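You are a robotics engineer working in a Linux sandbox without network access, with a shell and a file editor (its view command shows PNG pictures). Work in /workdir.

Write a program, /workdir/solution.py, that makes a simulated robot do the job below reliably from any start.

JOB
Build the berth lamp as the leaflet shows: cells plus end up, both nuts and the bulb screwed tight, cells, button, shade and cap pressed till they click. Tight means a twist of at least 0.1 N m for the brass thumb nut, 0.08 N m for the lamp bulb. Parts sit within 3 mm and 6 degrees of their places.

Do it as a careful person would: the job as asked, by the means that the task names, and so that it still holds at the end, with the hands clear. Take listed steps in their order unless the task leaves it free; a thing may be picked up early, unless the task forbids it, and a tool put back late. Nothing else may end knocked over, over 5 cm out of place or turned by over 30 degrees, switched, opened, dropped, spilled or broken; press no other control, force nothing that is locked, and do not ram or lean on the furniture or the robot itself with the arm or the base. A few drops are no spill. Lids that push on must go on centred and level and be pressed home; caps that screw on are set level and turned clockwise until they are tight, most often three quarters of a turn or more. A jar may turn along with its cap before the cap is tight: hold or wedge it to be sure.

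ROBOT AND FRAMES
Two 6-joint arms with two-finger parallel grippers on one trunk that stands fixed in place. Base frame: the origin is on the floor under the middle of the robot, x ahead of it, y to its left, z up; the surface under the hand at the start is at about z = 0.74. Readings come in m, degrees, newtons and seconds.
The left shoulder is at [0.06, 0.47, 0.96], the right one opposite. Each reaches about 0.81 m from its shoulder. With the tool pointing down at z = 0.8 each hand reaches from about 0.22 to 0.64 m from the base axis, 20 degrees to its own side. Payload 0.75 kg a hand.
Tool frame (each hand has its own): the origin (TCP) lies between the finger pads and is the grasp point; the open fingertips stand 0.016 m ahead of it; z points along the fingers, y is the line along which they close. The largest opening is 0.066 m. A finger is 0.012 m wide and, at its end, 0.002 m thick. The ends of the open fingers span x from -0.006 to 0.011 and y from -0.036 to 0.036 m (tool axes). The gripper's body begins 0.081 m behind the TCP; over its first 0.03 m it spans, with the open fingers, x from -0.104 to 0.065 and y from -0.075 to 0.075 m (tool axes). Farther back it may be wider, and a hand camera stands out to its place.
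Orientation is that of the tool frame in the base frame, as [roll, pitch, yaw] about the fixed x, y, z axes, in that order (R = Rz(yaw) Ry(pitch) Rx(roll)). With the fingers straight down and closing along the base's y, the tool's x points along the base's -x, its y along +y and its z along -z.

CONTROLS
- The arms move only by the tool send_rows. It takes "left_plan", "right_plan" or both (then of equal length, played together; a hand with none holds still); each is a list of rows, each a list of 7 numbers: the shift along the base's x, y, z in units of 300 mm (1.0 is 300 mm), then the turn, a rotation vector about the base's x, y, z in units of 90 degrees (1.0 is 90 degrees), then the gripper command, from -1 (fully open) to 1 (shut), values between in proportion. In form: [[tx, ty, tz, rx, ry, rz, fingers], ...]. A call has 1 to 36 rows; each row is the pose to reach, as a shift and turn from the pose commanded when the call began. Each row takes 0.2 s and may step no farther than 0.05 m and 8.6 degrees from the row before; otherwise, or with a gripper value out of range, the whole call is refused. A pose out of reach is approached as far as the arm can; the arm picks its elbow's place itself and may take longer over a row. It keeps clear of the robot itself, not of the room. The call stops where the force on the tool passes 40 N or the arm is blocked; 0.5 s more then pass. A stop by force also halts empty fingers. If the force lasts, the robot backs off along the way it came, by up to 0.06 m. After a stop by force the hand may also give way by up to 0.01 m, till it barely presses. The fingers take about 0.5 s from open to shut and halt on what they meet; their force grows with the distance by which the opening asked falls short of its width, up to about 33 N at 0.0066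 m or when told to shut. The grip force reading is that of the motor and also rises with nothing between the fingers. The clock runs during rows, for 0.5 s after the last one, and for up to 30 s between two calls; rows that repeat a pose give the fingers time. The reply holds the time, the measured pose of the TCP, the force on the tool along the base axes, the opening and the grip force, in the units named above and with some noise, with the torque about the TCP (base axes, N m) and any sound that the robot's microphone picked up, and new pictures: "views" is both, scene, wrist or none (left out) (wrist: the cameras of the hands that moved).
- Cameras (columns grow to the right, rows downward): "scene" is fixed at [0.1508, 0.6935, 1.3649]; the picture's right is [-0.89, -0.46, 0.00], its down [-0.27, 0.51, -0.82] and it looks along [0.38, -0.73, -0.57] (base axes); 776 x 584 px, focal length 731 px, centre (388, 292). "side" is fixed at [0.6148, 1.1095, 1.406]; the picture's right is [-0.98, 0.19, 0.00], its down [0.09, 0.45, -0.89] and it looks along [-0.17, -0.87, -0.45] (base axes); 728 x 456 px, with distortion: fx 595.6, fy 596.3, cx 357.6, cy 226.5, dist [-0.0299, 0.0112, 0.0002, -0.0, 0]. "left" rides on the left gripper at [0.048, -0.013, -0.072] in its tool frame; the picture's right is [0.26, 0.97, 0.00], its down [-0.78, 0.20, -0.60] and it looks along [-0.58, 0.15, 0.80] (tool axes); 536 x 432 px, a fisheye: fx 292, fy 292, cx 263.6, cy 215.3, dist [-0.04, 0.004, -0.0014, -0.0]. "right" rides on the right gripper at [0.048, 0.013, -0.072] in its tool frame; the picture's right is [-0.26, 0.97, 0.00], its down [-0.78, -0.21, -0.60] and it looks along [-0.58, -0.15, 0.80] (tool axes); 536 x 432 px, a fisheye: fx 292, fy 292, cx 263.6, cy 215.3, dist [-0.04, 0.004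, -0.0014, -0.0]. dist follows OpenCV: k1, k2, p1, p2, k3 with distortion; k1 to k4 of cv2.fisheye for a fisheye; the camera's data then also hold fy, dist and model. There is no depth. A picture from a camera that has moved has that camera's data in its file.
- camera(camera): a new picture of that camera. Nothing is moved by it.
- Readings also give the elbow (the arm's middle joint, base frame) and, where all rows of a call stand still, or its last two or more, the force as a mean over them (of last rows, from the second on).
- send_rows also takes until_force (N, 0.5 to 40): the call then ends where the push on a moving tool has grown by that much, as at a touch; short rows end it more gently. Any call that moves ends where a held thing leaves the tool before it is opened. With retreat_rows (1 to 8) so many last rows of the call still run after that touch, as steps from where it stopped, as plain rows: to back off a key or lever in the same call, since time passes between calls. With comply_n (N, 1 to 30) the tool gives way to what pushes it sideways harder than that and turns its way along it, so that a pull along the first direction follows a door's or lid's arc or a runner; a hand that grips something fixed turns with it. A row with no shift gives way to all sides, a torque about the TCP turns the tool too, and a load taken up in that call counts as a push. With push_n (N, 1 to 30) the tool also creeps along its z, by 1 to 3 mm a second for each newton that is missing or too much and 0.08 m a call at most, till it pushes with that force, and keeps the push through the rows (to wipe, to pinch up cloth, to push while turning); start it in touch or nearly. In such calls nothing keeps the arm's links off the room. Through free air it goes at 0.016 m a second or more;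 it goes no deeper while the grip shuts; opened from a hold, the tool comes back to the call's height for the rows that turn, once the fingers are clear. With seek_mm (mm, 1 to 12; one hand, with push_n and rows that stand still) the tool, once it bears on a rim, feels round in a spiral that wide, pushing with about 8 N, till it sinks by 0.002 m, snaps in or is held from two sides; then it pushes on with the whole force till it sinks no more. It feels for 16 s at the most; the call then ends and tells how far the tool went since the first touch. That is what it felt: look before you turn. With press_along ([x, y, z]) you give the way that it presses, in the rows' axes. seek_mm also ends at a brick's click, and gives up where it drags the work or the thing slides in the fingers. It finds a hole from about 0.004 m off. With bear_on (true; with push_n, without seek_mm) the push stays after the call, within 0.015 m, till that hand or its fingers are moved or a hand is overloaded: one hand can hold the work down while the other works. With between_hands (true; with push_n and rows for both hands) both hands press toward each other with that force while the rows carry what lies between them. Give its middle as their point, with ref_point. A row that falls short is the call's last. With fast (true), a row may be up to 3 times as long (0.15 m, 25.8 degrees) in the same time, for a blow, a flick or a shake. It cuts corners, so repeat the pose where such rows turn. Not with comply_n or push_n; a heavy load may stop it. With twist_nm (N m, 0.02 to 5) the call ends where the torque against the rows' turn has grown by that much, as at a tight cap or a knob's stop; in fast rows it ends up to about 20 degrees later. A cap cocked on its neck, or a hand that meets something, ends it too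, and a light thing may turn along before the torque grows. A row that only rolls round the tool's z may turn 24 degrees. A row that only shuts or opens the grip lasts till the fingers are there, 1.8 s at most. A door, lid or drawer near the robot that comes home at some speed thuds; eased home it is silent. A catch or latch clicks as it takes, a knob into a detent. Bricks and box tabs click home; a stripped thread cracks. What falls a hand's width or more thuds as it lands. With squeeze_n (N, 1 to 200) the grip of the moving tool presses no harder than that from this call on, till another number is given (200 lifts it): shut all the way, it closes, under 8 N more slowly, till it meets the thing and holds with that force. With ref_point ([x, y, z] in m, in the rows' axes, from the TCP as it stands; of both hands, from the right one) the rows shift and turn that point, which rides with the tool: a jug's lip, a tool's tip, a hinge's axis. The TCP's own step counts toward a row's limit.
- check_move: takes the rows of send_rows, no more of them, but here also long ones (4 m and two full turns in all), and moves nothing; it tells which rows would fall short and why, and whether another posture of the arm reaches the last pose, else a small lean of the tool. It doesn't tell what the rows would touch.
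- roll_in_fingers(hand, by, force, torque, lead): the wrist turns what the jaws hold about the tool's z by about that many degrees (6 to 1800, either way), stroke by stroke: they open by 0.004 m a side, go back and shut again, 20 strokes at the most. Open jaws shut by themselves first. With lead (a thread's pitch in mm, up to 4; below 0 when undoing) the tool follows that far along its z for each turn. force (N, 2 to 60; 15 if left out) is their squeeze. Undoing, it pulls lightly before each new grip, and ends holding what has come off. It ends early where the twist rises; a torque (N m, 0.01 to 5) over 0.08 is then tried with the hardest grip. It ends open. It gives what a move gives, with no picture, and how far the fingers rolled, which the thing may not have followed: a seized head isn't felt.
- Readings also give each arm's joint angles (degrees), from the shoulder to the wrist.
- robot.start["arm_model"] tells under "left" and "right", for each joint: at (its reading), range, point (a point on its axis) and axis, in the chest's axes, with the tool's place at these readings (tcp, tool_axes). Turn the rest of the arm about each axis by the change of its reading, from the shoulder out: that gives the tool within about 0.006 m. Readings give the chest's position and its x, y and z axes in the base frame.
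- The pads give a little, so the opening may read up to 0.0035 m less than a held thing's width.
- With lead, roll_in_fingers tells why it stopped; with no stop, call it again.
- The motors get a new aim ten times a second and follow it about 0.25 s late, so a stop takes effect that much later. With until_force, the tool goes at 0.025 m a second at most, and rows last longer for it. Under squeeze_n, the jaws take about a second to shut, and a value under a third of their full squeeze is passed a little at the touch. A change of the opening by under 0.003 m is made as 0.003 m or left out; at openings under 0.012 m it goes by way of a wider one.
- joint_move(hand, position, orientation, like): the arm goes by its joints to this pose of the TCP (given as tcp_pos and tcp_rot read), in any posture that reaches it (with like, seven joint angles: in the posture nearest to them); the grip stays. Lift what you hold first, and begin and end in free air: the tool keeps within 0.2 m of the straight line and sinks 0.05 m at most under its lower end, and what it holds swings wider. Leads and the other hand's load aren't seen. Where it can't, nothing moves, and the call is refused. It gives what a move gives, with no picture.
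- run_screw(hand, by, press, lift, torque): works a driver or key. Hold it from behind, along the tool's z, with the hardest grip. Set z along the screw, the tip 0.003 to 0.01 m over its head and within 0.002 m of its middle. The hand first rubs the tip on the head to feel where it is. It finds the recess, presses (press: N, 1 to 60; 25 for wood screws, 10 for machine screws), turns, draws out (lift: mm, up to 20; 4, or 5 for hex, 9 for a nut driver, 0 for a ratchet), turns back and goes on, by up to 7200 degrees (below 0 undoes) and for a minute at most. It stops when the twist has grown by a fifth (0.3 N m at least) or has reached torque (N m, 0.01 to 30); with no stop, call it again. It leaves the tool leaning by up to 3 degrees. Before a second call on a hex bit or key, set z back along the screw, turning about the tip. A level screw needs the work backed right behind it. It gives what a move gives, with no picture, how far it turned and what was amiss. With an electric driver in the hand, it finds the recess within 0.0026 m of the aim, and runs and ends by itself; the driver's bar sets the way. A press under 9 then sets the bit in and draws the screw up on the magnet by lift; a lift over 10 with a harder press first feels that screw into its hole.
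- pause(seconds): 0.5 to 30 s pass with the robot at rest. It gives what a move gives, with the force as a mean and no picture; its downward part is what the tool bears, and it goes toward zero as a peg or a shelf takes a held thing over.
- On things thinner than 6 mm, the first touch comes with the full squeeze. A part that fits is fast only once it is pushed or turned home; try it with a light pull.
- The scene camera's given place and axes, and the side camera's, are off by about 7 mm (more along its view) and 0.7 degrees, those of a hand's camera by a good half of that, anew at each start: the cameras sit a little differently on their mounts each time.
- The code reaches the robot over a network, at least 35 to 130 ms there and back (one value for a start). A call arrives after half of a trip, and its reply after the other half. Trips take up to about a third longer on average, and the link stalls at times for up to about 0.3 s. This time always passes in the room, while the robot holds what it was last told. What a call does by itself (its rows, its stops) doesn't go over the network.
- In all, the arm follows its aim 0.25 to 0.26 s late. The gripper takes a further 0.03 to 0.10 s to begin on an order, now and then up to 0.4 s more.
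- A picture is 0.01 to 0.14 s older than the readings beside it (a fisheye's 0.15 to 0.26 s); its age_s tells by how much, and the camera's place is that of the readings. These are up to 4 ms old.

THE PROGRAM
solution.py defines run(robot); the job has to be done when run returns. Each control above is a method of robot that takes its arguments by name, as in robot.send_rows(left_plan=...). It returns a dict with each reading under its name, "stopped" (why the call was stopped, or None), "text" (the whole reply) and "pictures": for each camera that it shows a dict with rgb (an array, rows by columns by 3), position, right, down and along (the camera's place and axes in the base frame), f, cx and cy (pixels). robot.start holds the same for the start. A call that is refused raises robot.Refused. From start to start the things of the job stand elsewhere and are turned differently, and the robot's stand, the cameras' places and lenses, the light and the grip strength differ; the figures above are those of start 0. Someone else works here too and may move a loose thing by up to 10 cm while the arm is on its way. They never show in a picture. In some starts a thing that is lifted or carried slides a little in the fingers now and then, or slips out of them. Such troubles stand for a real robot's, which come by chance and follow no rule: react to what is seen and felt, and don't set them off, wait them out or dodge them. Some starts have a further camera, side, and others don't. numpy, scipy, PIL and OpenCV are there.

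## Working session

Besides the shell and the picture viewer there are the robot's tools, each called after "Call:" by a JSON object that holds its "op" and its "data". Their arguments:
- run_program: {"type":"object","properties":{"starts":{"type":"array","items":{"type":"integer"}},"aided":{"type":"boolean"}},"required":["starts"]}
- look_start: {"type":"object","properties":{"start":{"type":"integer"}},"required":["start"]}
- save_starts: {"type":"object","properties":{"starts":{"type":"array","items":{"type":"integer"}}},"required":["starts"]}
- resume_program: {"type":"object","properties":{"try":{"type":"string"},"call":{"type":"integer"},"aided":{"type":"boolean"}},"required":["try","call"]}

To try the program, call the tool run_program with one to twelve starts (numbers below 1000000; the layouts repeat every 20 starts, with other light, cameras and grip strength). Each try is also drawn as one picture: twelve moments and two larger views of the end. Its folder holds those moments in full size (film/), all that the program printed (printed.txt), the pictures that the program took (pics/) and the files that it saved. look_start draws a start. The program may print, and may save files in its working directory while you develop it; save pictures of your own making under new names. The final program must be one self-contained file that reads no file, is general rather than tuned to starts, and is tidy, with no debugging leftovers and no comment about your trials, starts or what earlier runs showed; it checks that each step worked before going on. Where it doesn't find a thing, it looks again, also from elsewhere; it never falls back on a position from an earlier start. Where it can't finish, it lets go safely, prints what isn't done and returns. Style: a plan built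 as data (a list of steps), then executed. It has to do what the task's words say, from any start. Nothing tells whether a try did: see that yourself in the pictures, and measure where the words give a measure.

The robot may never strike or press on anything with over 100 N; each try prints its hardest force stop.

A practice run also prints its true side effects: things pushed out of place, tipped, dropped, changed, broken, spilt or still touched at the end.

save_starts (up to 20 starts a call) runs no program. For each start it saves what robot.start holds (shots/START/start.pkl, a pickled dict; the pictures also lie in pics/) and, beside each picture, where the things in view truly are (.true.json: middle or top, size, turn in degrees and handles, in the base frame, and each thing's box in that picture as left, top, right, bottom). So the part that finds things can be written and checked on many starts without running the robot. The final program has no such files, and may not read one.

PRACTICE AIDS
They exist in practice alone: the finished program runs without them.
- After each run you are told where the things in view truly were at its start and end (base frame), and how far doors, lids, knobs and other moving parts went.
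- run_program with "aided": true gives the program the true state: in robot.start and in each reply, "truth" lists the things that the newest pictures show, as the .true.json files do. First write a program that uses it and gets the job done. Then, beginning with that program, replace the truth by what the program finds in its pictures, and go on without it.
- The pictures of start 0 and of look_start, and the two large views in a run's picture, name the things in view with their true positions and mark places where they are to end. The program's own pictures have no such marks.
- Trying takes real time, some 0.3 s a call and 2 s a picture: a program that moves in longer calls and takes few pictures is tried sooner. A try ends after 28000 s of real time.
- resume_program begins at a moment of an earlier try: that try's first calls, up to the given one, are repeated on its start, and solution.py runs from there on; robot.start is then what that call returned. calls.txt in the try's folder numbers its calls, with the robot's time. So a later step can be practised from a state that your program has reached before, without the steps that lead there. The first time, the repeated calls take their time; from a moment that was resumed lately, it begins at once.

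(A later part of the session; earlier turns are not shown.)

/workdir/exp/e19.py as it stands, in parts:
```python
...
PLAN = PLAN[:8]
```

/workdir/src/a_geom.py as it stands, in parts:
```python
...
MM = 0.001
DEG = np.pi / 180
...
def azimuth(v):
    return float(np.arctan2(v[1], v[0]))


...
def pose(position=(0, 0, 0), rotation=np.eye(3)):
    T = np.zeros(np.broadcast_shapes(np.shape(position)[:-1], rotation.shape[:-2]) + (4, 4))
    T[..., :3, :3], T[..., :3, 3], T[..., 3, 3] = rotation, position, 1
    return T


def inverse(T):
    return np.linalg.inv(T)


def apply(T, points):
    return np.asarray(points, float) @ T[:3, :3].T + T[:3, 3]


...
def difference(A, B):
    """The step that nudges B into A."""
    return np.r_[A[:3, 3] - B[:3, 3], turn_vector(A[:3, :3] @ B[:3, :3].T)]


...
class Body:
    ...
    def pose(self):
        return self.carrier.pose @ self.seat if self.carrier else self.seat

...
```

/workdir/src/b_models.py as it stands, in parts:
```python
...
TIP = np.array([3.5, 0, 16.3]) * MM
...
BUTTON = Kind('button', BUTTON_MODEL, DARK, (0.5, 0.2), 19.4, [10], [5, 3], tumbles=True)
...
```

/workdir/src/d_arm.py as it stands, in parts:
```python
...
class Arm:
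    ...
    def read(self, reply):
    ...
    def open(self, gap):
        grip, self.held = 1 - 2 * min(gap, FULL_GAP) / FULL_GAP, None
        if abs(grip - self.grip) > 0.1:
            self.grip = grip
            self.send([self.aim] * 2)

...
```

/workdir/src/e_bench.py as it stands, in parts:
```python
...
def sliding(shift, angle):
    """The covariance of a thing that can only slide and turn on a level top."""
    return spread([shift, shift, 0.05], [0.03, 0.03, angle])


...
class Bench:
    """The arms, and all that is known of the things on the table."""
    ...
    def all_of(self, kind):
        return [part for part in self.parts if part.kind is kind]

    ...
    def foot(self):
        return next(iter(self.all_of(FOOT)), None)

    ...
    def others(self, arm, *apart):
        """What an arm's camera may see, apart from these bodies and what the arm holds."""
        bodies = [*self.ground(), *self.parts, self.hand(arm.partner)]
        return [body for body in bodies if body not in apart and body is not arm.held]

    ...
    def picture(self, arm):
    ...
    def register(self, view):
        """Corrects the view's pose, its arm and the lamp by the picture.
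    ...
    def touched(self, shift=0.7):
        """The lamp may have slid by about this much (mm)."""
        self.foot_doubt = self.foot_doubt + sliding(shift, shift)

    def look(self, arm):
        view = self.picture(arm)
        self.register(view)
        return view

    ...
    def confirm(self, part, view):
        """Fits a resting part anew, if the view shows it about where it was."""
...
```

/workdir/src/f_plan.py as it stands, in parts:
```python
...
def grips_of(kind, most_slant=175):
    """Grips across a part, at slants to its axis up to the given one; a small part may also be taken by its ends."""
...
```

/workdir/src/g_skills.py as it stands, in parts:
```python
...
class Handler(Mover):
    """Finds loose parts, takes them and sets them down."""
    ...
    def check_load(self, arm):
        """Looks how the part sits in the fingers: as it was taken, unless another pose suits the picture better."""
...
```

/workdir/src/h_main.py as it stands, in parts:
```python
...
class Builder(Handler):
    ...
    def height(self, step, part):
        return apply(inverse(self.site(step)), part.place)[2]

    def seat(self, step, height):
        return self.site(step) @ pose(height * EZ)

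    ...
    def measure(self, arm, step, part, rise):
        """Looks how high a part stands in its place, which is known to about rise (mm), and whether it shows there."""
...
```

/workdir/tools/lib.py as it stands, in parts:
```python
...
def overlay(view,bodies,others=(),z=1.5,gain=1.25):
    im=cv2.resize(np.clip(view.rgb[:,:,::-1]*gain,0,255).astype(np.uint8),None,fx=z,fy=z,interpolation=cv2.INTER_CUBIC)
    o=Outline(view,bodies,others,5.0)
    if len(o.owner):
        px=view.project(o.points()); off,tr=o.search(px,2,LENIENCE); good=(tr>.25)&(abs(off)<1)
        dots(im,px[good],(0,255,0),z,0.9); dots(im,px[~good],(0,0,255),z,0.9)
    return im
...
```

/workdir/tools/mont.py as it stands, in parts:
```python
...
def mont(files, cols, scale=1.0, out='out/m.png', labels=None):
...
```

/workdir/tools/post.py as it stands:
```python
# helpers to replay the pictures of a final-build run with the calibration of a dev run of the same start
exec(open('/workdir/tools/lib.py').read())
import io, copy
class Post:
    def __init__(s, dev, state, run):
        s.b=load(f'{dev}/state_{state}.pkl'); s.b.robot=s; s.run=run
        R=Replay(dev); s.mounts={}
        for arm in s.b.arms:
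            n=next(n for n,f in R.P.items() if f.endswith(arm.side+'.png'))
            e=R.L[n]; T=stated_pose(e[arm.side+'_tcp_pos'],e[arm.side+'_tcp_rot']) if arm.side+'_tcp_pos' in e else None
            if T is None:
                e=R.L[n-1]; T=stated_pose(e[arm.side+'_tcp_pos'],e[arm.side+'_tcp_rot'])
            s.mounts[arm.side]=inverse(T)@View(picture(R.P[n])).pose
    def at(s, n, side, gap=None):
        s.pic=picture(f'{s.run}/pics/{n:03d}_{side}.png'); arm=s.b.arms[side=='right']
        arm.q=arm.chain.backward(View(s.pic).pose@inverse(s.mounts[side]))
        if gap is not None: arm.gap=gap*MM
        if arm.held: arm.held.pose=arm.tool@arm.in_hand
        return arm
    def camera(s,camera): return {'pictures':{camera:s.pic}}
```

View /workdir/out/m.png

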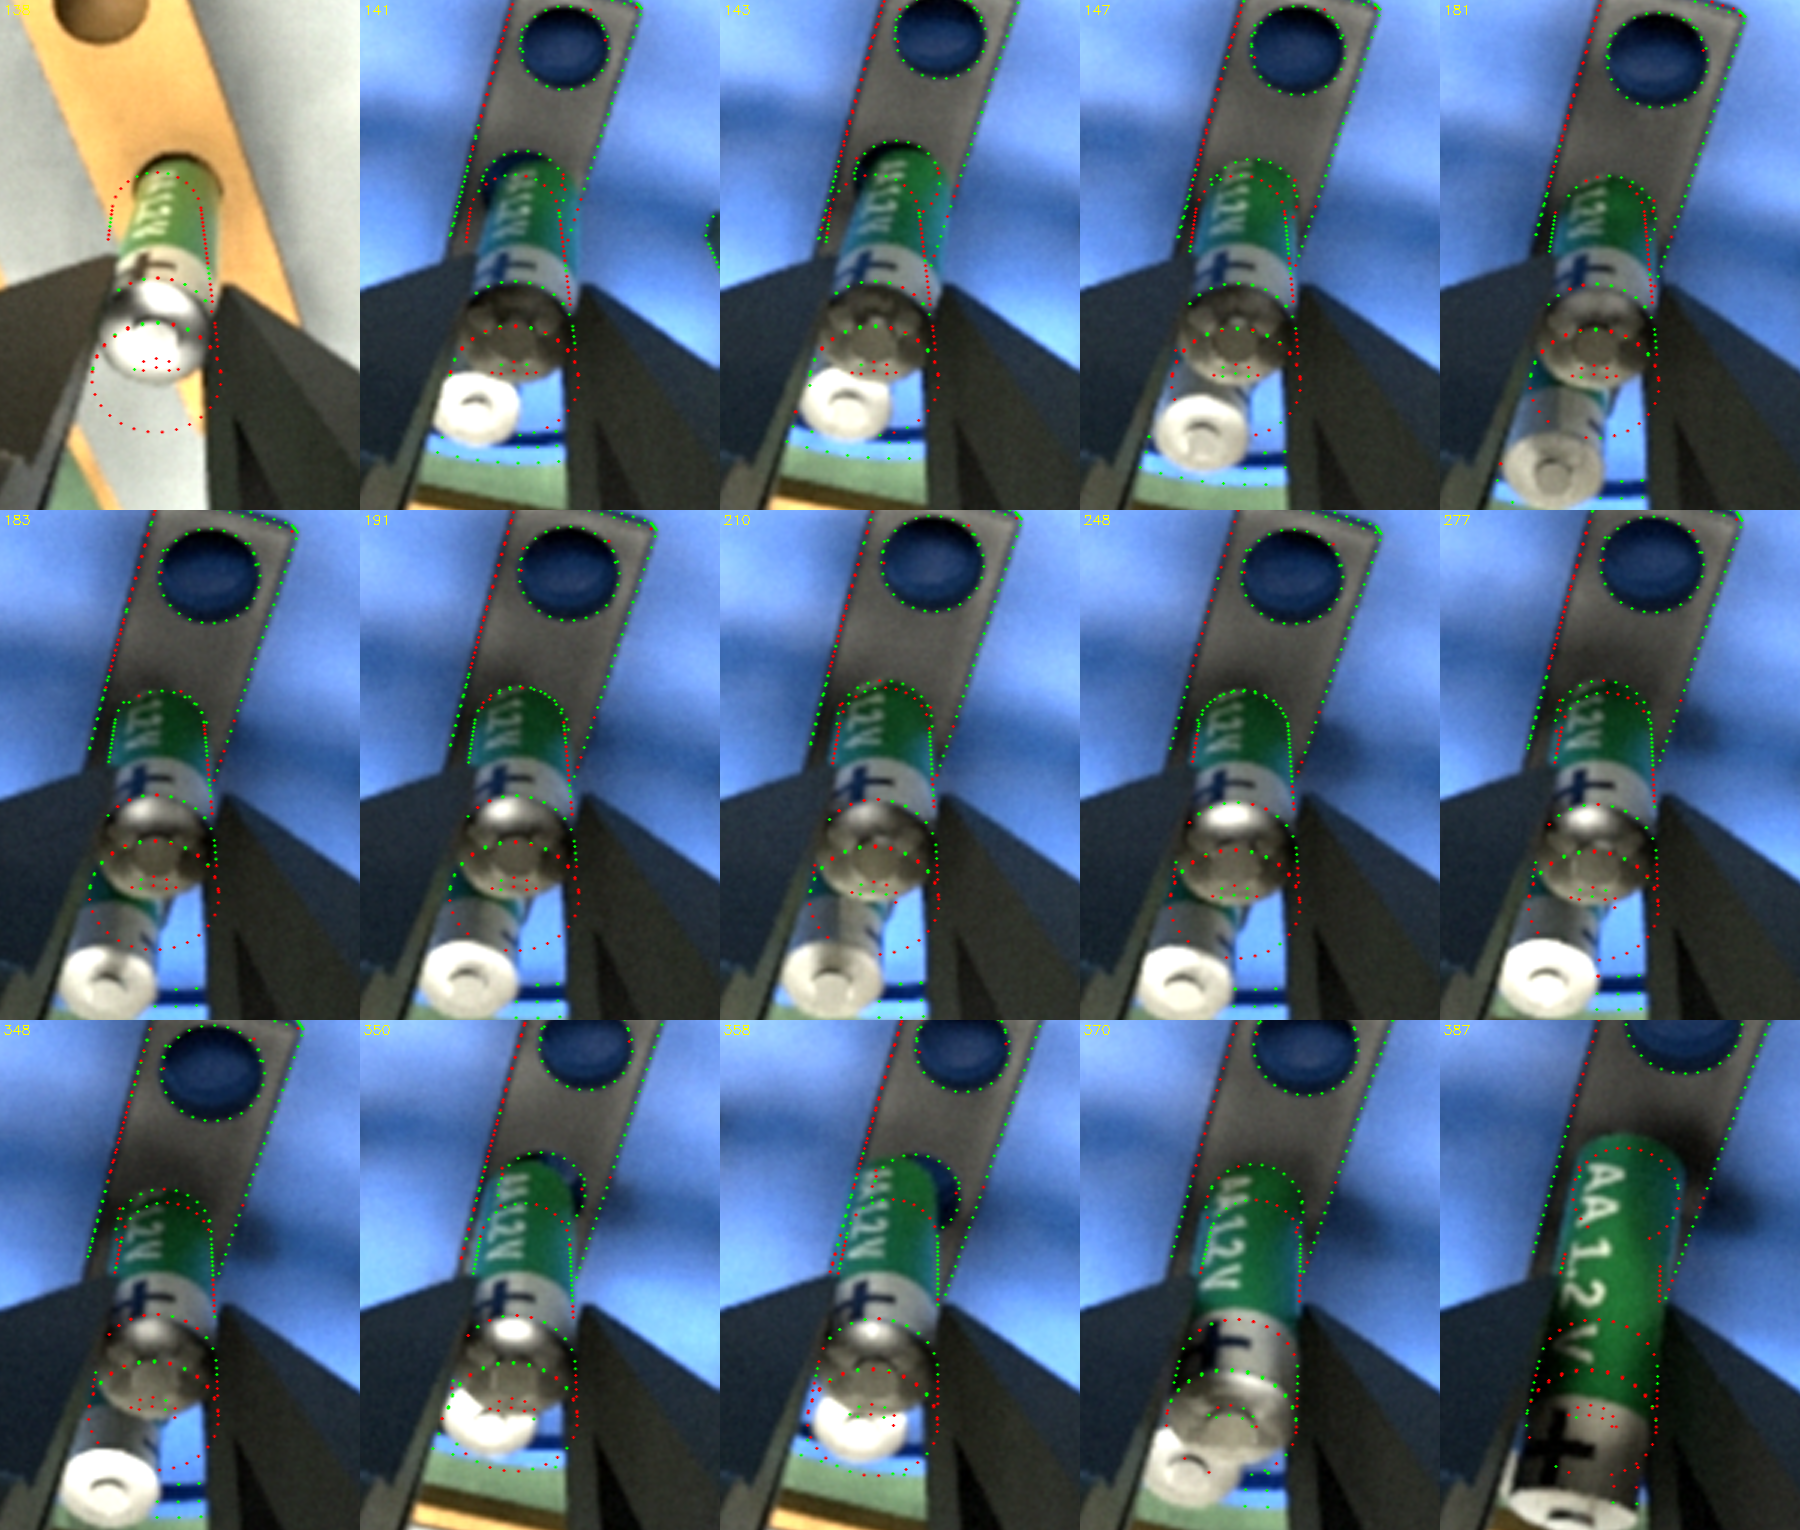

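```bash
cd /workdir; cat > tools/p109.py <<'E'
exec(open('/workdir/tools/post.py').read())
P=Post('runs/034_start109',912,'runs/033_start109'); b=P.b
arm=P.at(945,'right',35); b.foot_doubt=sliding(3,3)
for k in range(2): f=b.register(b.picture(arm)); print(f.share,b.foot.place/MM,azimuth(b.foot.pose[:3,0])/DEG)
ims=[];lab=[]
arm=P.at(961,'right',66); v=b.look(arm)
cell=b.all_of(BUTTON)[0]
arm=P.at(964,'right',29.4); print(b.confirm(cell,b.look(arm)), cell.middle)
grip=grips_of(BUTTON,0)[0]
arm=P.at(972,'right',18.3)
arm.held=cell; arm.in_hand=arm.as_taken=inverse(grip.pose); 
_fl=Bench.fit_load
def fl(s,v,h,sh,an):
    r=_fl(s,v,h,sh,an); print('     load',sh,'share %.2f'%r[0].share,r[0].hits,r[0].edges,'vs grip',difference(r[1],inverse(grip.pose))/U); return r
Bench.fit_load=fl
for n in (972,974,976,979,985):
    arm=P.at(n,'right',18.3); b.touched(); print(n)
    Handler.check_load(b,arm)
    v=b.picture(arm); f=b.register(v); print('   reg',f.share,f.hits,b.foot.place/MM,azimuth(b.foot.pose[:3,0])/DEG)
    print('   watched',apply(inverse(b.foot.pose),cell.place)/MM,'tilt %.1f'%(cell.tilt/DEG),'tip z',apply(inverse(b.foot.pose),apply(arm.tool,TIP))/MM)
    v.riders=v.riders[:1]
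    ims.append(overlay(v,[b.foot,cell],[o for o in b.others(arm) if o is not b.foot],3,2.2)[150:720,540:1080]); lab.append(str(n))
arm.held=None
arm=P.at(993,'right',29); v=b.look(arm); cell.pose=b.seat(PLAN[7],0.0175); 
ims.append(overlay(v,[b.foot,cell],[o for o in b.others(arm) if o not in (b.foot,cell)],3,2.2)[150:720,540:1080]); lab.append('993')
print(b.measure(arm,PLAN[7],cell,2), b.height(PLAN[7],cell))
mont(ims,3,1.0,'out/m.png',lab)
E
export OPENBLAS_NUM_THREADS=1; python tools/p109.py; grep -h -A28 "taken button" runs/034_start109/detail.txt | cut -c1-170; grep -h "sunk button" runs/0[23]*/detail.txt | cut -c1-100 | tail -40
```

```text
0.7075575027382256 [335.05  26.55 740.09] -1.2477176408052109
0.732749178532311 [335.11  26.52 740.1 ] -1.2545824129384988
True [ 0.38 -0.12  0.75]
972
     load 0.5 share 0.64 [53.] [83] vs grip [ 0.24 -0.    0.49 -0.19 -0.28  0.  ]
     load 2 share 0.65 [55.] [85] vs grip [-0.06 -0.11  1.36 -0.27  0.68  0.03]
   reg 0.8881987577639752 [134.   0.   0.   0.   0.   0.   9.   0.   0.] [335.14  26.55 740.09] -1.4313316766794315
   watched [  52.33 -150.54   28.7 ] tilt 0.5 tip z [  53.95 -151.18   34.19]
974
     load 0.5 share 0.55 [45.] [82] vs grip [ 0.37  0.13  0.4   0.05 -0.19 -0.03]
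     load 2 share 0.57 [47.] [83] vs grip [-0.11  0.01  1.58 -0.21  1.5   0.01]
     load 5 share 0.78 [49.] [63] vs grip [-0.32 -0.14  2.59 -0.34  4.81  0.07]
   reg 0.7660377358490567 [  0.  15.   0.   0.   0.  26. 162.   0.   0.] [335.39  25.38 740.07] -1.5957426381249766
   watched [-77.85   3.08  44.41] tilt 4.6 tip z [-75.5    2.83  51.98]
976
     load 0.5 share 0.71 [55.] [78] vs grip [-0.29 -0.2   2.61 -0.36  4.92  0.08]
     load 2 share 0.72 [58.] [81] vs grip [-0.21 -0.08  1.78 -0.16  1.02  0.04]
   reg 0.7391304347826086 [ 0. 74.  0.  0.  0.  7. 88.  1.  0.] [335.59  24.96 740.09] -1.8926512730551996
   watched [-77.54  -1.16  33.52] tilt 0.6 tip z [-74.54  -1.35  40.88]
979
     load 0.5 share 0.69 [56.] [81] vs grip [-0.27 -0.2   2.57 -0.25  5.01  0.08]
     load 2 share 0.73 [61.] [84] vs grip [-0.21 -0.12  1.75 -0.09  0.98  0.05]
   reg 0.73568281938326 [ 0. 78.  0.  0.  0. 10. 73.  6.  0.] [335.15  24.85 740.04] -1.9746822713080054
   watched [-76.13   0.82  31.96] tilt 0.8 tip z [-73.2    0.54  39.3 ]
985
     load 0.5 share 0.70 [57.] [81] vs grip [-0.29 -0.2   2.6  -0.28  4.86  0.08]
     load 2 share 0.73 [61.] [84] vs grip [-0.23 -0.11  1.81 -0.1   1.13  0.04]
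   reg 0.7511737089201878 [ 0. 78.  0.  0.  0.  5. 71.  6.  0.] [335.4   25.09 739.97] -1.9373656143432558
   watched [-76.47   0.56  25.05] tilt 1.0 tip z [-73.45   0.3   32.39]
False 0.017451255220547357
[925 1513s] CHECKPOINT taken button
[927 1519s]    look right share 0.83 board 0/0 lamp 215/260 corr [ 0.14  0.07 -0.02  0.03  0.03  0.  ] foot [334.85  26.96 740.04] -3.3
[927 1519s]    load 0.5 share 0.59 [49.] moved [ 0.01  0.09 -0.11  0.31  0.04 -0.04]
[927 1519s]    load 2 share 0.62 [53.] moved [-0.1   0.1   0.06  0.14 -0.49 -0.03]
[927 1519s]    load 5 share 0.78 [49.] moved [-0.38 -0.17  2.11 -0.27  7.58  0.07]
[927 1519s]    watched [-76.33   0.83  43.8 ] tilt 7.6 [(-74, 1, 55, 1, 163)]
[929 1521s]    look right share 0.93 board 0/0 lamp 220/237 corr [ 0.2   0.34  0.02 -0.05 -0.02  0.05] foot [334.67  26.61 740.04] -3.6
[929 1521s]    load 0.5 share 0.72 [60.] moved [ 0.08 -0.02  0.12 -0.03 -0.01  0.02]
[929 1521s]    load 2 share 0.79 [65.] moved [ 0.01 -0.08  0.47  0.04  1.49  0.03]
[929 1521s]    watched [-75.44   0.68  33.11] tilt 0.4 [(-73, 0, 44, 8, 163)]
[930 1523s]    aim True tries 1 [ 0.27  0.01  0.   -0.31  0.31  0.11]
[931 1523s]    look right share 0.92 board 0/0 lamp 217/236 corr [-0.09  0.07  0.1  -0.03  0.01  0.  ] foot [334.79  26.53 740.01] -3.6
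[931 1523s]    load 0.5 share 0.81 [65.] moved [-0.01  0.01 -0.01  0.14 -0.01 -0.03]
[931 1523s]    watched [-76.39   1.72  32.76] tilt 0.7 [(-73, 1, 44, 8, 163)]
[931 1523s]    aim True tries 0 [ 0.03  0.03  0.   -0.24  0.34  0.17]
[933 1526s]       comb [-0.51 -0.05 -1.76]
[934 1528s]       comb [-0.8  -0.73 -2.95]
[936 1531s]    sunk button [ 1.28  1.12 23.34]
[937 1531s]    look right share 0.87 board 0/0 lamp 163/188 corr [ 0.04 -0.02  0.06 -0.01  0.    0.  ] foot [334.6   26.65 739.98] -3.8
[937 1531s]    load 0.5 share 0.55 [47.] moved [-0.3  -0.03 -0.23 -0.21 -0.14  0.05]
[937 1531s]    load 2 share 0.67 [59.] moved [-1.16 -0.15  0.47 -0.11 -2.06  0.07]
[937 1531s]    watched [-76.68   0.84  23.12] tilt 2.0 [(-73, 0, 35, 15, 164)]
[938 1533s] push 7 right tcp [261.87  31.46 787.98] F [ 1.9  3.2 11. ] gap 19.0 {}
[939 1535s] push 11 right tcp [262.18  31.37 787.44] F [ 1.  -0.5 14.5] gap 19.0 {}
[940 1537s] push 15 right tcp [262.6   31.26 784.59] F [ 4.9  7.9 18.3] gap 19.0 {}
[945 1542s]    look right share 0.73 board 0/0 lamp 269/366 corr [-0.03 -0.02 -0.19  0.02 -0.01 -0.01] foot [334.85  26.85 740.04] -3.2
[945 1542s]    measured button True 14.7 share 0.45 [(-72, -1, 32, 31, 169)] [(314, 16, -4, 0)]
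[960 1564s]    aim False tries 12 [-0.5   0.29  0.   -1.12  0.14 -0.03]
[961 1565s]    landed [0.29 2.47 3.72]
[911 1617s]    sunk button [-0.04  0.27 18.61]
[1016 1657s]    sunk button [-0.69  0.25 18.23]
[955 1569s]    sunk button [-0.13  0.84 25.13]
[970 1590s]    sunk button [-0.7   0.97 17.43]
[958 1553s]    sunk button [-0.69  0.84 17.46]
[889 1512s]    sunk button [ 0.03  1.34 18.73]
[943 1600s]    sunk button [-0.45  0.55 17.11]
[946 1653s]    sunk button [ 0.17  0.6  25.48]
[964 1678s]    sunk button [-0.4   1.13 17.41]
[933 1544s]    sunk button [-0.49  0.54 18.  ]
[1010 1740s]    sunk button [ 0.04 -0.03 19.36]
[952 1604s]    sunk button [ 0.01  2.22 19.77]
[953 1617s]    sunk button [ 0.02  0.02 17.78]
[866 1451s]    sunk button [-0.06  0.79 18.41]
[955 1648s]    sunk button [-0.43 -0.29 17.91]
[937 1541s]    sunk button [-0.05  1.1  19.13]
[950 1642s]    sunk button [-0.28  1.27 16.86]
[995 1598s]    sunk button [ 0.24 -0.8  24.08]
[984 1660s]    sunk button [ 0.18  0.89 25.26]
[1007 1692s]    sunk button [-0.61  1.89 17.5 ]
[2546 4604s]    sunk button [-0.31  0.79 17.51]
[944 1635s]    sunk button [-0.56  0.78 25.09]
[962 1660s]    sunk button [-1.13  1.   17.15]
[864 1387s]    sunk button [ 1.    1.04 25.11]
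[884 1412s]    sunk button [ 2.09  1.94 25.51]
[907 1443s]    sunk button [-0.78  0.91 17.07]
[927 1484s]    sunk button [ 0.63  1.04 24.42]
[941 1502s]    sunk button [-0.67  1.35 16.48]
[904 1493s]    sunk button [-0.06  0.71 17.87]
[860 1424s]    sunk button [-0.17  0.43 18.36]
[851 1452s]    sunk button [-0.1   1.18 20.74]
[921 1515s]    sunk button [-0.43  0.78 17.88]
[885 1506s]    sunk button [-0.43  0.46 24.29]
[906 1535s]    sunk button [-0.32  0.43 17.63]
[940 1631s]    sunk button [ 0.05  0.49 17.84]
[982 1633s]    sunk button [-0.4   0.79 25.04]
[998 1655s]    sunk button [-0.4   0.94 17.29]
[913 1545s]    sunk button [ 0.19  0.62 18.2 ]
[844 1395s]    sunk button [ 0.12  1.24 24.54]
[936 1531s]    sunk button [ 1.28  1.12 23.34]
```

View /workdir/out/m.png

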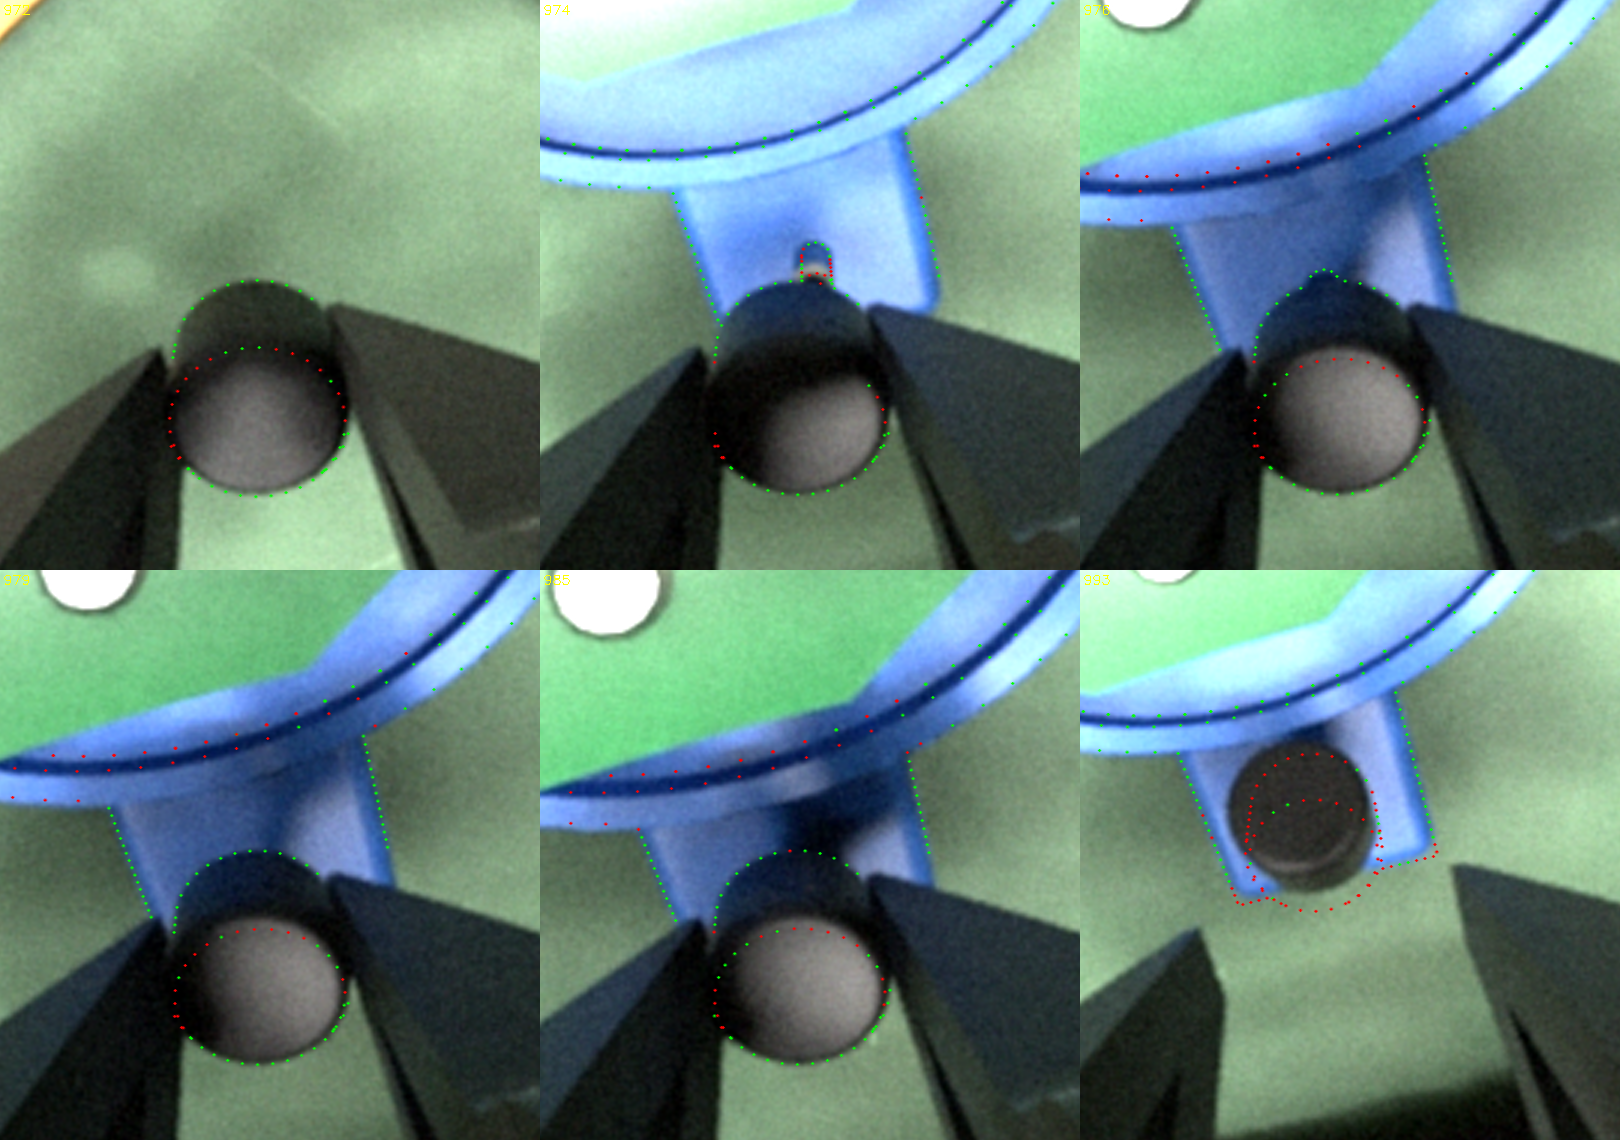

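```bash
cd /workdir; cat > tools/loads.py <<'E'
import re,glob,collections,numpy as np,sys
rows=[]
for d in sorted(glob.glob('runs/02[78]_*')+glob.glob('runs/030_*')+glob.glob('runs/034_*')):
    kind=None; ev=collections.OrderedDict()
    for l in open(d+'/detail.txt'):
        m=re.match(r'\[(\d+) \d+s\] shut on (.*?) (left|right) tcp',l)
        if m: kind=m[2]
        m=re.match(r'\[(\d+) \d+s\]\s+load ([\d.]+) share ([\d.]+) \[(\d+)\.\] moved \[(.*)\]',l)
        if m: ev.setdefault((int(m[1]),kind),[]).append((float(m[2]),float(m[3]),int(m[4]),np.array(m[5].split(),float)))
    for (n,k),e in ev.items(): rows.append((d[5:],n,k,e))
by=collections.defaultdict(list)
for d,n,k,e in rows: by[k].append(e[0][1])
for k,v in by.items(): print(k,len(v),np.percentile(v,[1,5,25,50,75]).round(2))
np.set_printoptions(precision=1,suppress=True,linewidth=200)
for d,n,k,e in rows:
    best=e[0]; acc=False
    for w in e[1:]:
        if w[1]>max(best[1]+.08,.45): prev,best,acc=best,w,True
    if best[1]<0.5 or acc and (best[0]==5 or np.abs(best[3][:3]).max()>1.5):
        print(d,n,k,[(w[1],w[2]) for w in e],'ACC' if acc else '',best[3])
E
python tools/loads.py | cut -c1-170 | head -150
```

```text
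cell 584 [0.51 0.63 0.72 0.79 0.84]
contact plate 242 [0.36 0.52 0.75 0.83 0.86]
thumb nut 450 [0.6  0.66 0.82 0.87 0.9 ]
lamp bulb 203 [0.58 0.69 0.79 0.85 0.89]
button 177 [0.44 0.53 0.61 0.65 0.72]
lamp shade 190 [0.37 0.74 0.84 0.89 0.93]
shade cap 110 [0.43 0.8  0.85 0.88 0.9 ]
027_start45 110 cell [(0.46, 64), (0.77, 111)] ACC [ 3.1 -0.1 -0.6  0.2  3.6  0. ]
027_start45 129 cell [(0.59, 96), (0.79, 129)] ACC [ 1.8 -0.2 -3.2  0.6  0.2 -0.1]
027_start45 190 cell [(0.58, 91), (0.58, 91), (0.71, 112)] ACC [-1.1 -0.   1.8  0.1 -0.2 -0. ]
027_start45 192 cell [(0.69, 108), (0.79, 121)] ACC [ 0.7 -0.6 -1.6  0.8 -0.1  0. ]
027_start45 674 lamp bulb [(0.72, 145), (0.82, 165)] ACC [-0.6  0.2  1.7  0.1 -0.4  0.4]
027_start48 149 cell [(0.52, 65), (0.82, 107)] ACC [ 3.4 -0.  -0.1  0.   4.4  0. ]
027_start48 802 lamp bulb [(0.74, 124), (0.86, 145)] ACC [-1.1 -0.3  1.9 -0.2 -1.9 -0. ]
027_start48 928 button [(0.49, 34), (0.52, 36), (0.77, 40)] ACC [-0.6 -0.1  1.6  0.1  3.4  0. ]
027_start48 965 lamp shade [(0.32, 131), (0.33, 130), (0.79, 334)] ACC [-1.6  0.3 -3.1 -0.1 -0.1  0. ]
027_start50 123 cell [(0.69, 81), (0.81, 101)] ACC [ 2.6 -0.1 -0.4  0.1  3.   0. ]
027_start50 808 lamp bulb [(0.7, 114), (0.83, 157)] ACC [-1.2 -0.1  2.1 -0.1 -2.   0. ]
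027_start50 938 button [(0.51, 36), (0.58, 42), (0.73, 44)] ACC [-0.4 -0.1  2.3 -0.1  1.9  0. ]
027_start55 180 cell [(0.48, 80), (0.92, 140)] ACC [ 3.2 -0.2  0.3  0.3  4.6 -0. ]
028_start61 108 cell [(0.66, 98), (0.82, 124)] ACC [ 2.2  0.1 -0.4 -0.3  2.7  0.1]
028_start62 920 button [(0.6, 31), (0.82, 65)] ACC [-1.1  0.2  1.8 -0.2 -0.6  0.5]
028_start62 943 button [(0.37, 23), (0.38, 23), (0.34, 20)]  [-0.  -0.2 -0.3 -0.3  0.2  0. ]
028_start62 954 button [(0.59, 48), (0.62, 50), (0.67, 52)] ACC [-0.3 -0.1  0.8 -0.1  1.8  0. ]
028_start66 805 lamp bulb [(0.68, 113), (0.81, 134)] ACC [-1.5 -0.2  2.2  0.  -3.8 -0.1]
028_start75 136 cell [(0.66, 100), (0.8, 121)] ACC [ 2.6 -0.4 -0.9  0.4  3.1  0.1]
028_start75 226 cell [(0.28, 35), (0.31, 39), (0.52, 64)] ACC [25.9  0.1 23.9 -0.1 36.4 -0.1]
028_start75 1116 shade cap [(0.37, 55), (0.93, 135)] ACC [-0.5  0.2  3.4  0.  -3.3 -0. ]
028_start76 121 cell [(0.61, 84), (0.82, 120)] ACC [ 3.3 -0.1 -0.2  0.1  4.6  0. ]
028_start76 808 lamp bulb [(0.73, 123), (0.87, 165)] ACC [-1.3 -0.5  1.6  0.1 -3.2 -0.3]
028_start76 934 button [(0.74, 51), (0.89, 62)] ACC [-0.7 -0.3  1.7 -0.1  0.3  0.1]
028_start76 953 button [(0.7, 50), (0.79, 55)] ACC [-1.3 -0.1  1.9 -0.1 -1.9  0.1]
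028_start76 977 button [(0.5, 31), (0.56, 35), (0.7, 35)] ACC [-0.2 -0.1  1.1 -0.1  5.6  0.1]
028_start79 115 cell [(0.54, 81), (0.85, 128)] ACC [ 3.5 -0.2 -0.3  0.2  4.6  0. ]
028_start79 551 thumb nut [(0.55, 71), (0.78, 106)] ACC [ 0.8 -0.  -2.2  0.1 -0.5 -0.4]
028_start79 967 button [(0.59, 48), (0.6, 49), (0.72, 46)] ACC [-0.2 -0.   1.   0.1  3.5  0. ]
030_start60 63 cell [(0.33, 43), (0.36, 47), (0.9, 134)] ACC [ 9.6  0.1 -2.9  0.   2.2 -0.1]
030_start60 138 cell [(0.68, 118), (0.87, 152)] ACC [ 2.1  0.1 -2.1 -0.   1.1 -0. ]
030_start60 165 cell [(0.6, 107), (0.68, 123)] ACC [ 2.1 -0.2 -0.8  0.4  3.4 -0. ]
030_start60 167 cell [(0.54, 96), (0.83, 152)] ACC [ 2.9  0.1 -0.6  0.   3.7 -0.1]
030_start60 183 cell [(0.66, 113), (0.81, 143)] ACC [ 2.  -0.3 -0.6  0.5  2.8 -0.1]
030_start60 216 cell [(0.67, 125), (0.83, 157)] ACC [ 2.5 -0.1 -1.   0.1  3.6 -0. ]
030_start60 247 cell [(0.61, 109), (0.84, 163)] ACC [ 2.1  0.  -1.2 -0.1  3.3  0. ]
030_start60 281 cell [(0.68, 130), (0.85, 160)] ACC [-1.8  0.  -1.3 -0.1 -2.8  0. ]
030_start60 333 cell [(0.62, 103), (0.79, 134)] ACC [ 3.3 -0.6 -0.5  0.9  4.7 -0. ]
030_start60 375 cell [(0.45, 85), (0.55, 107), (0.84, 163)] ACC [ 3.  -0.7  5.9  0.7 -2.  -0.9]
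030_start60 405 cell [(0.26, 43), (0.26, 44), (0.83, 137)] ACC [-5.3 -0.2 -1.8  0.5 -2.4  0. ]
030_start60 469 contact plate [(0.39, 149), (0.44, 167), (0.85, 332)] ACC [-0.9 -0.2  7.2  1.6  3.9 -0.3]
030_start60 496 contact plate [(0.38, 141), (0.84, 310)] ACC [ -2.8  -0.3   0.5   1.6 -11.3   2.6]
030_start60 513 contact plate [(0.23, 86), (0.4, 136), (0.87, 261)] ACC [ -2.6  -0.3  -0.    0.9 -10.9   3.3]
030_start60 626 contact plate [(0.34, 100), (0.4, 109), (0.87, 237)] ACC [ -2.6   0.1  -1.   -1.5 -10.6   2. ]
030_start60 724 contact plate [(0.52, 131), (0.92, 229)] ACC [ 0.8 -0.1 -1.9  0.4 -0.7 -0.7]
030_start60 1236 contact plate [(0.41, 133), (0.46, 150), (0.8, 281)] ACC [ 1.2 -0.1  4.1  0.7  1.5 -0.4]
030_start60 1454 contact plate [(0.44, 156), (0.3, 105), (0.82, 298)] ACC [ 1.5 -0.1  3.9  0.4  0.7 -1.1]
030_start60 1519 thumb nut [(0.47, 63), (0.74, 96)] ACC [-1.4 -0.1  3.4 -0.   1.3  0.1]
030_start60 1540 thumb nut [(0.61, 55), (0.91, 105)] ACC [ 2.2 -0.  -3.5 -0.  -0.   0. ]
030_start60 2086 thumb nut [(0.28, 31), (0.42, 43), (0.96, 93)] ACC [ 5.2  0.7 -2.3 -0.6  3.   1. ]
030_start60 2107 thumb nut [(0.63, 71), (0.78, 85)] ACC [ 1.6  0.1 -1.6  0.7  2.3 -0.1]
030_start60 2599 lamp shade [(0.24, 100), (0.08, 34), (0.57, 223)] ACC [10.2 -1.3  0.2  0.4 -2.1  0.3]
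030_start60 2623 lamp shade [(0.57, 224), (0.07, 30), (0.94, 384)] ACC [ 7.6 -0.7  0.2 -0.  -2.8  0.8]
030_start60 2821 lamp shade [(0.45, 201), (0.25, 108), (0.37, 165)]  [4.5 4.4 2.1 1.  0.3 0.1]
030_start64 925 button [(0.6, 50), (0.6, 50), (0.79, 52)] ACC [ 0.3 -0.2  2.   0.1  4.3  0.1]
030_start73 499 thumb nut [(0.75, 85), (0.96, 111)] ACC [ 0.  -0.   2.   0.2 -2.9 -0.2]
030_start73 742 lamp bulb [(0.68, 113), (0.8, 132)] ACC [-1.1 -0.1  2.9 -0.  -5.1 -0.1]
030_start74 66 lamp bulb [(0.2, 26), (0.38, 49), (0.8, 105)] ACC [-2.8  0.1 -0.7  0.1 -0.7  0.1]
030_start74 132 cell [(0.67, 96), (0.81, 116)] ACC [ 2.8  0.  -0.1  0.   3.6 -0. ]
030_start77 98 cell [(0.76, 78), (0.92, 98)] ACC [ 2.1 -0.3 -0.7  0.2  2.6  0. ]
030_start77 162 cell [(0.67, 68), (0.78, 82)] ACC [ 1.6  0.3 -0.6 -0.6  1.7  0. ]
030_start77 844 button [(0.59, 48), (0.59, 49), (0.71, 46)] ACC [-0.5 -0.   1.5  0.1  4.3 -0. ]
030_start78 139 cell [(0.66, 93), (0.83, 116)] ACC [ 3.1  0.  -0.1 -0.1  4.2  0. ]
030_start78 975 lamp shade [(0.38, 142), (0.95, 357)] ACC [ 4.6  0.5 -4.1 -0.4  2.5  0.3]
030_start83 121 cell [(0.69, 95), (0.8, 109)] ACC [ 2.2 -0.1 -0.1  0.1  3.  -0. ]
030_start83 156 cell [(0.64, 87), (0.73, 102)] ACC [ 1.9 -0.1 -0.6  0.1  2.3  0. ]
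030_start83 872 button [(0.43, 29), (0.56, 33), (0.65, 31)] ACC [-0.3 -0.2  1.4 -0.2  4.4  0.1]
030_start83 874 button [(0.57, 41), (0.63, 45), (0.68, 39)] ACC [ 0.  -0.1  0.1  0.   0.8  0. ]
030_start88 783 lamp bulb [(0.76, 128), (0.87, 146)] ACC [-0.6 -0.1  1.6 -0.1 -1.4 -0. ]
030_start90 116 cell [(0.68, 96), (0.82, 117)] ACC [ 3.1 -0.2 -0.   0.4  4.3 -0. ]
030_start90 835 lamp bulb [(0.69, 126), (0.8, 141)] ACC [-1.7 -0.4  1.5  0.3 -4.2 -0.5]
030_start90 1070 shade cap [(0.39, 53), (0.82, 114)] ACC [-0.3  0.   2.7  0.1 -0.6 -0. ]
030_start95 123 cell [(0.53, 77), (0.9, 128)] ACC [ 3.7 -0.2 -0.1  0.4  4.8 -0.1]
034_start107 85 cell [(0.61, 83), (0.76, 105)] ACC [ 2.2 -0.4 -0.1  0.5  2.8 -0. ]
034_start107 190 cell [(0.57, 86), (0.75, 117)] ACC [ 3.1  0.  -0.5 -0.2  4.   0. ]
034_start107 721 lamp bulb [(0.66, 82), (0.77, 102)] ACC [-0.  -0.4 -1.7  0.7 -1.7  0. ]
034_start107 830 button [(0.58, 45), (0.56, 44), (0.75, 43)] ACC [-0.2 -0.2  1.2 -0.3  5.5  0.1]
034_start109 185 cell [(0.69, 96), (0.79, 112)] ACC [ 2.4  0.1 -0.5 -0.3  3.1  0.1]
034_start109 927 button [(0.59, 49), (0.62, 53), (0.78, 49)] ACC [-0.4 -0.2  2.1 -0.3  7.6  0.1]
```

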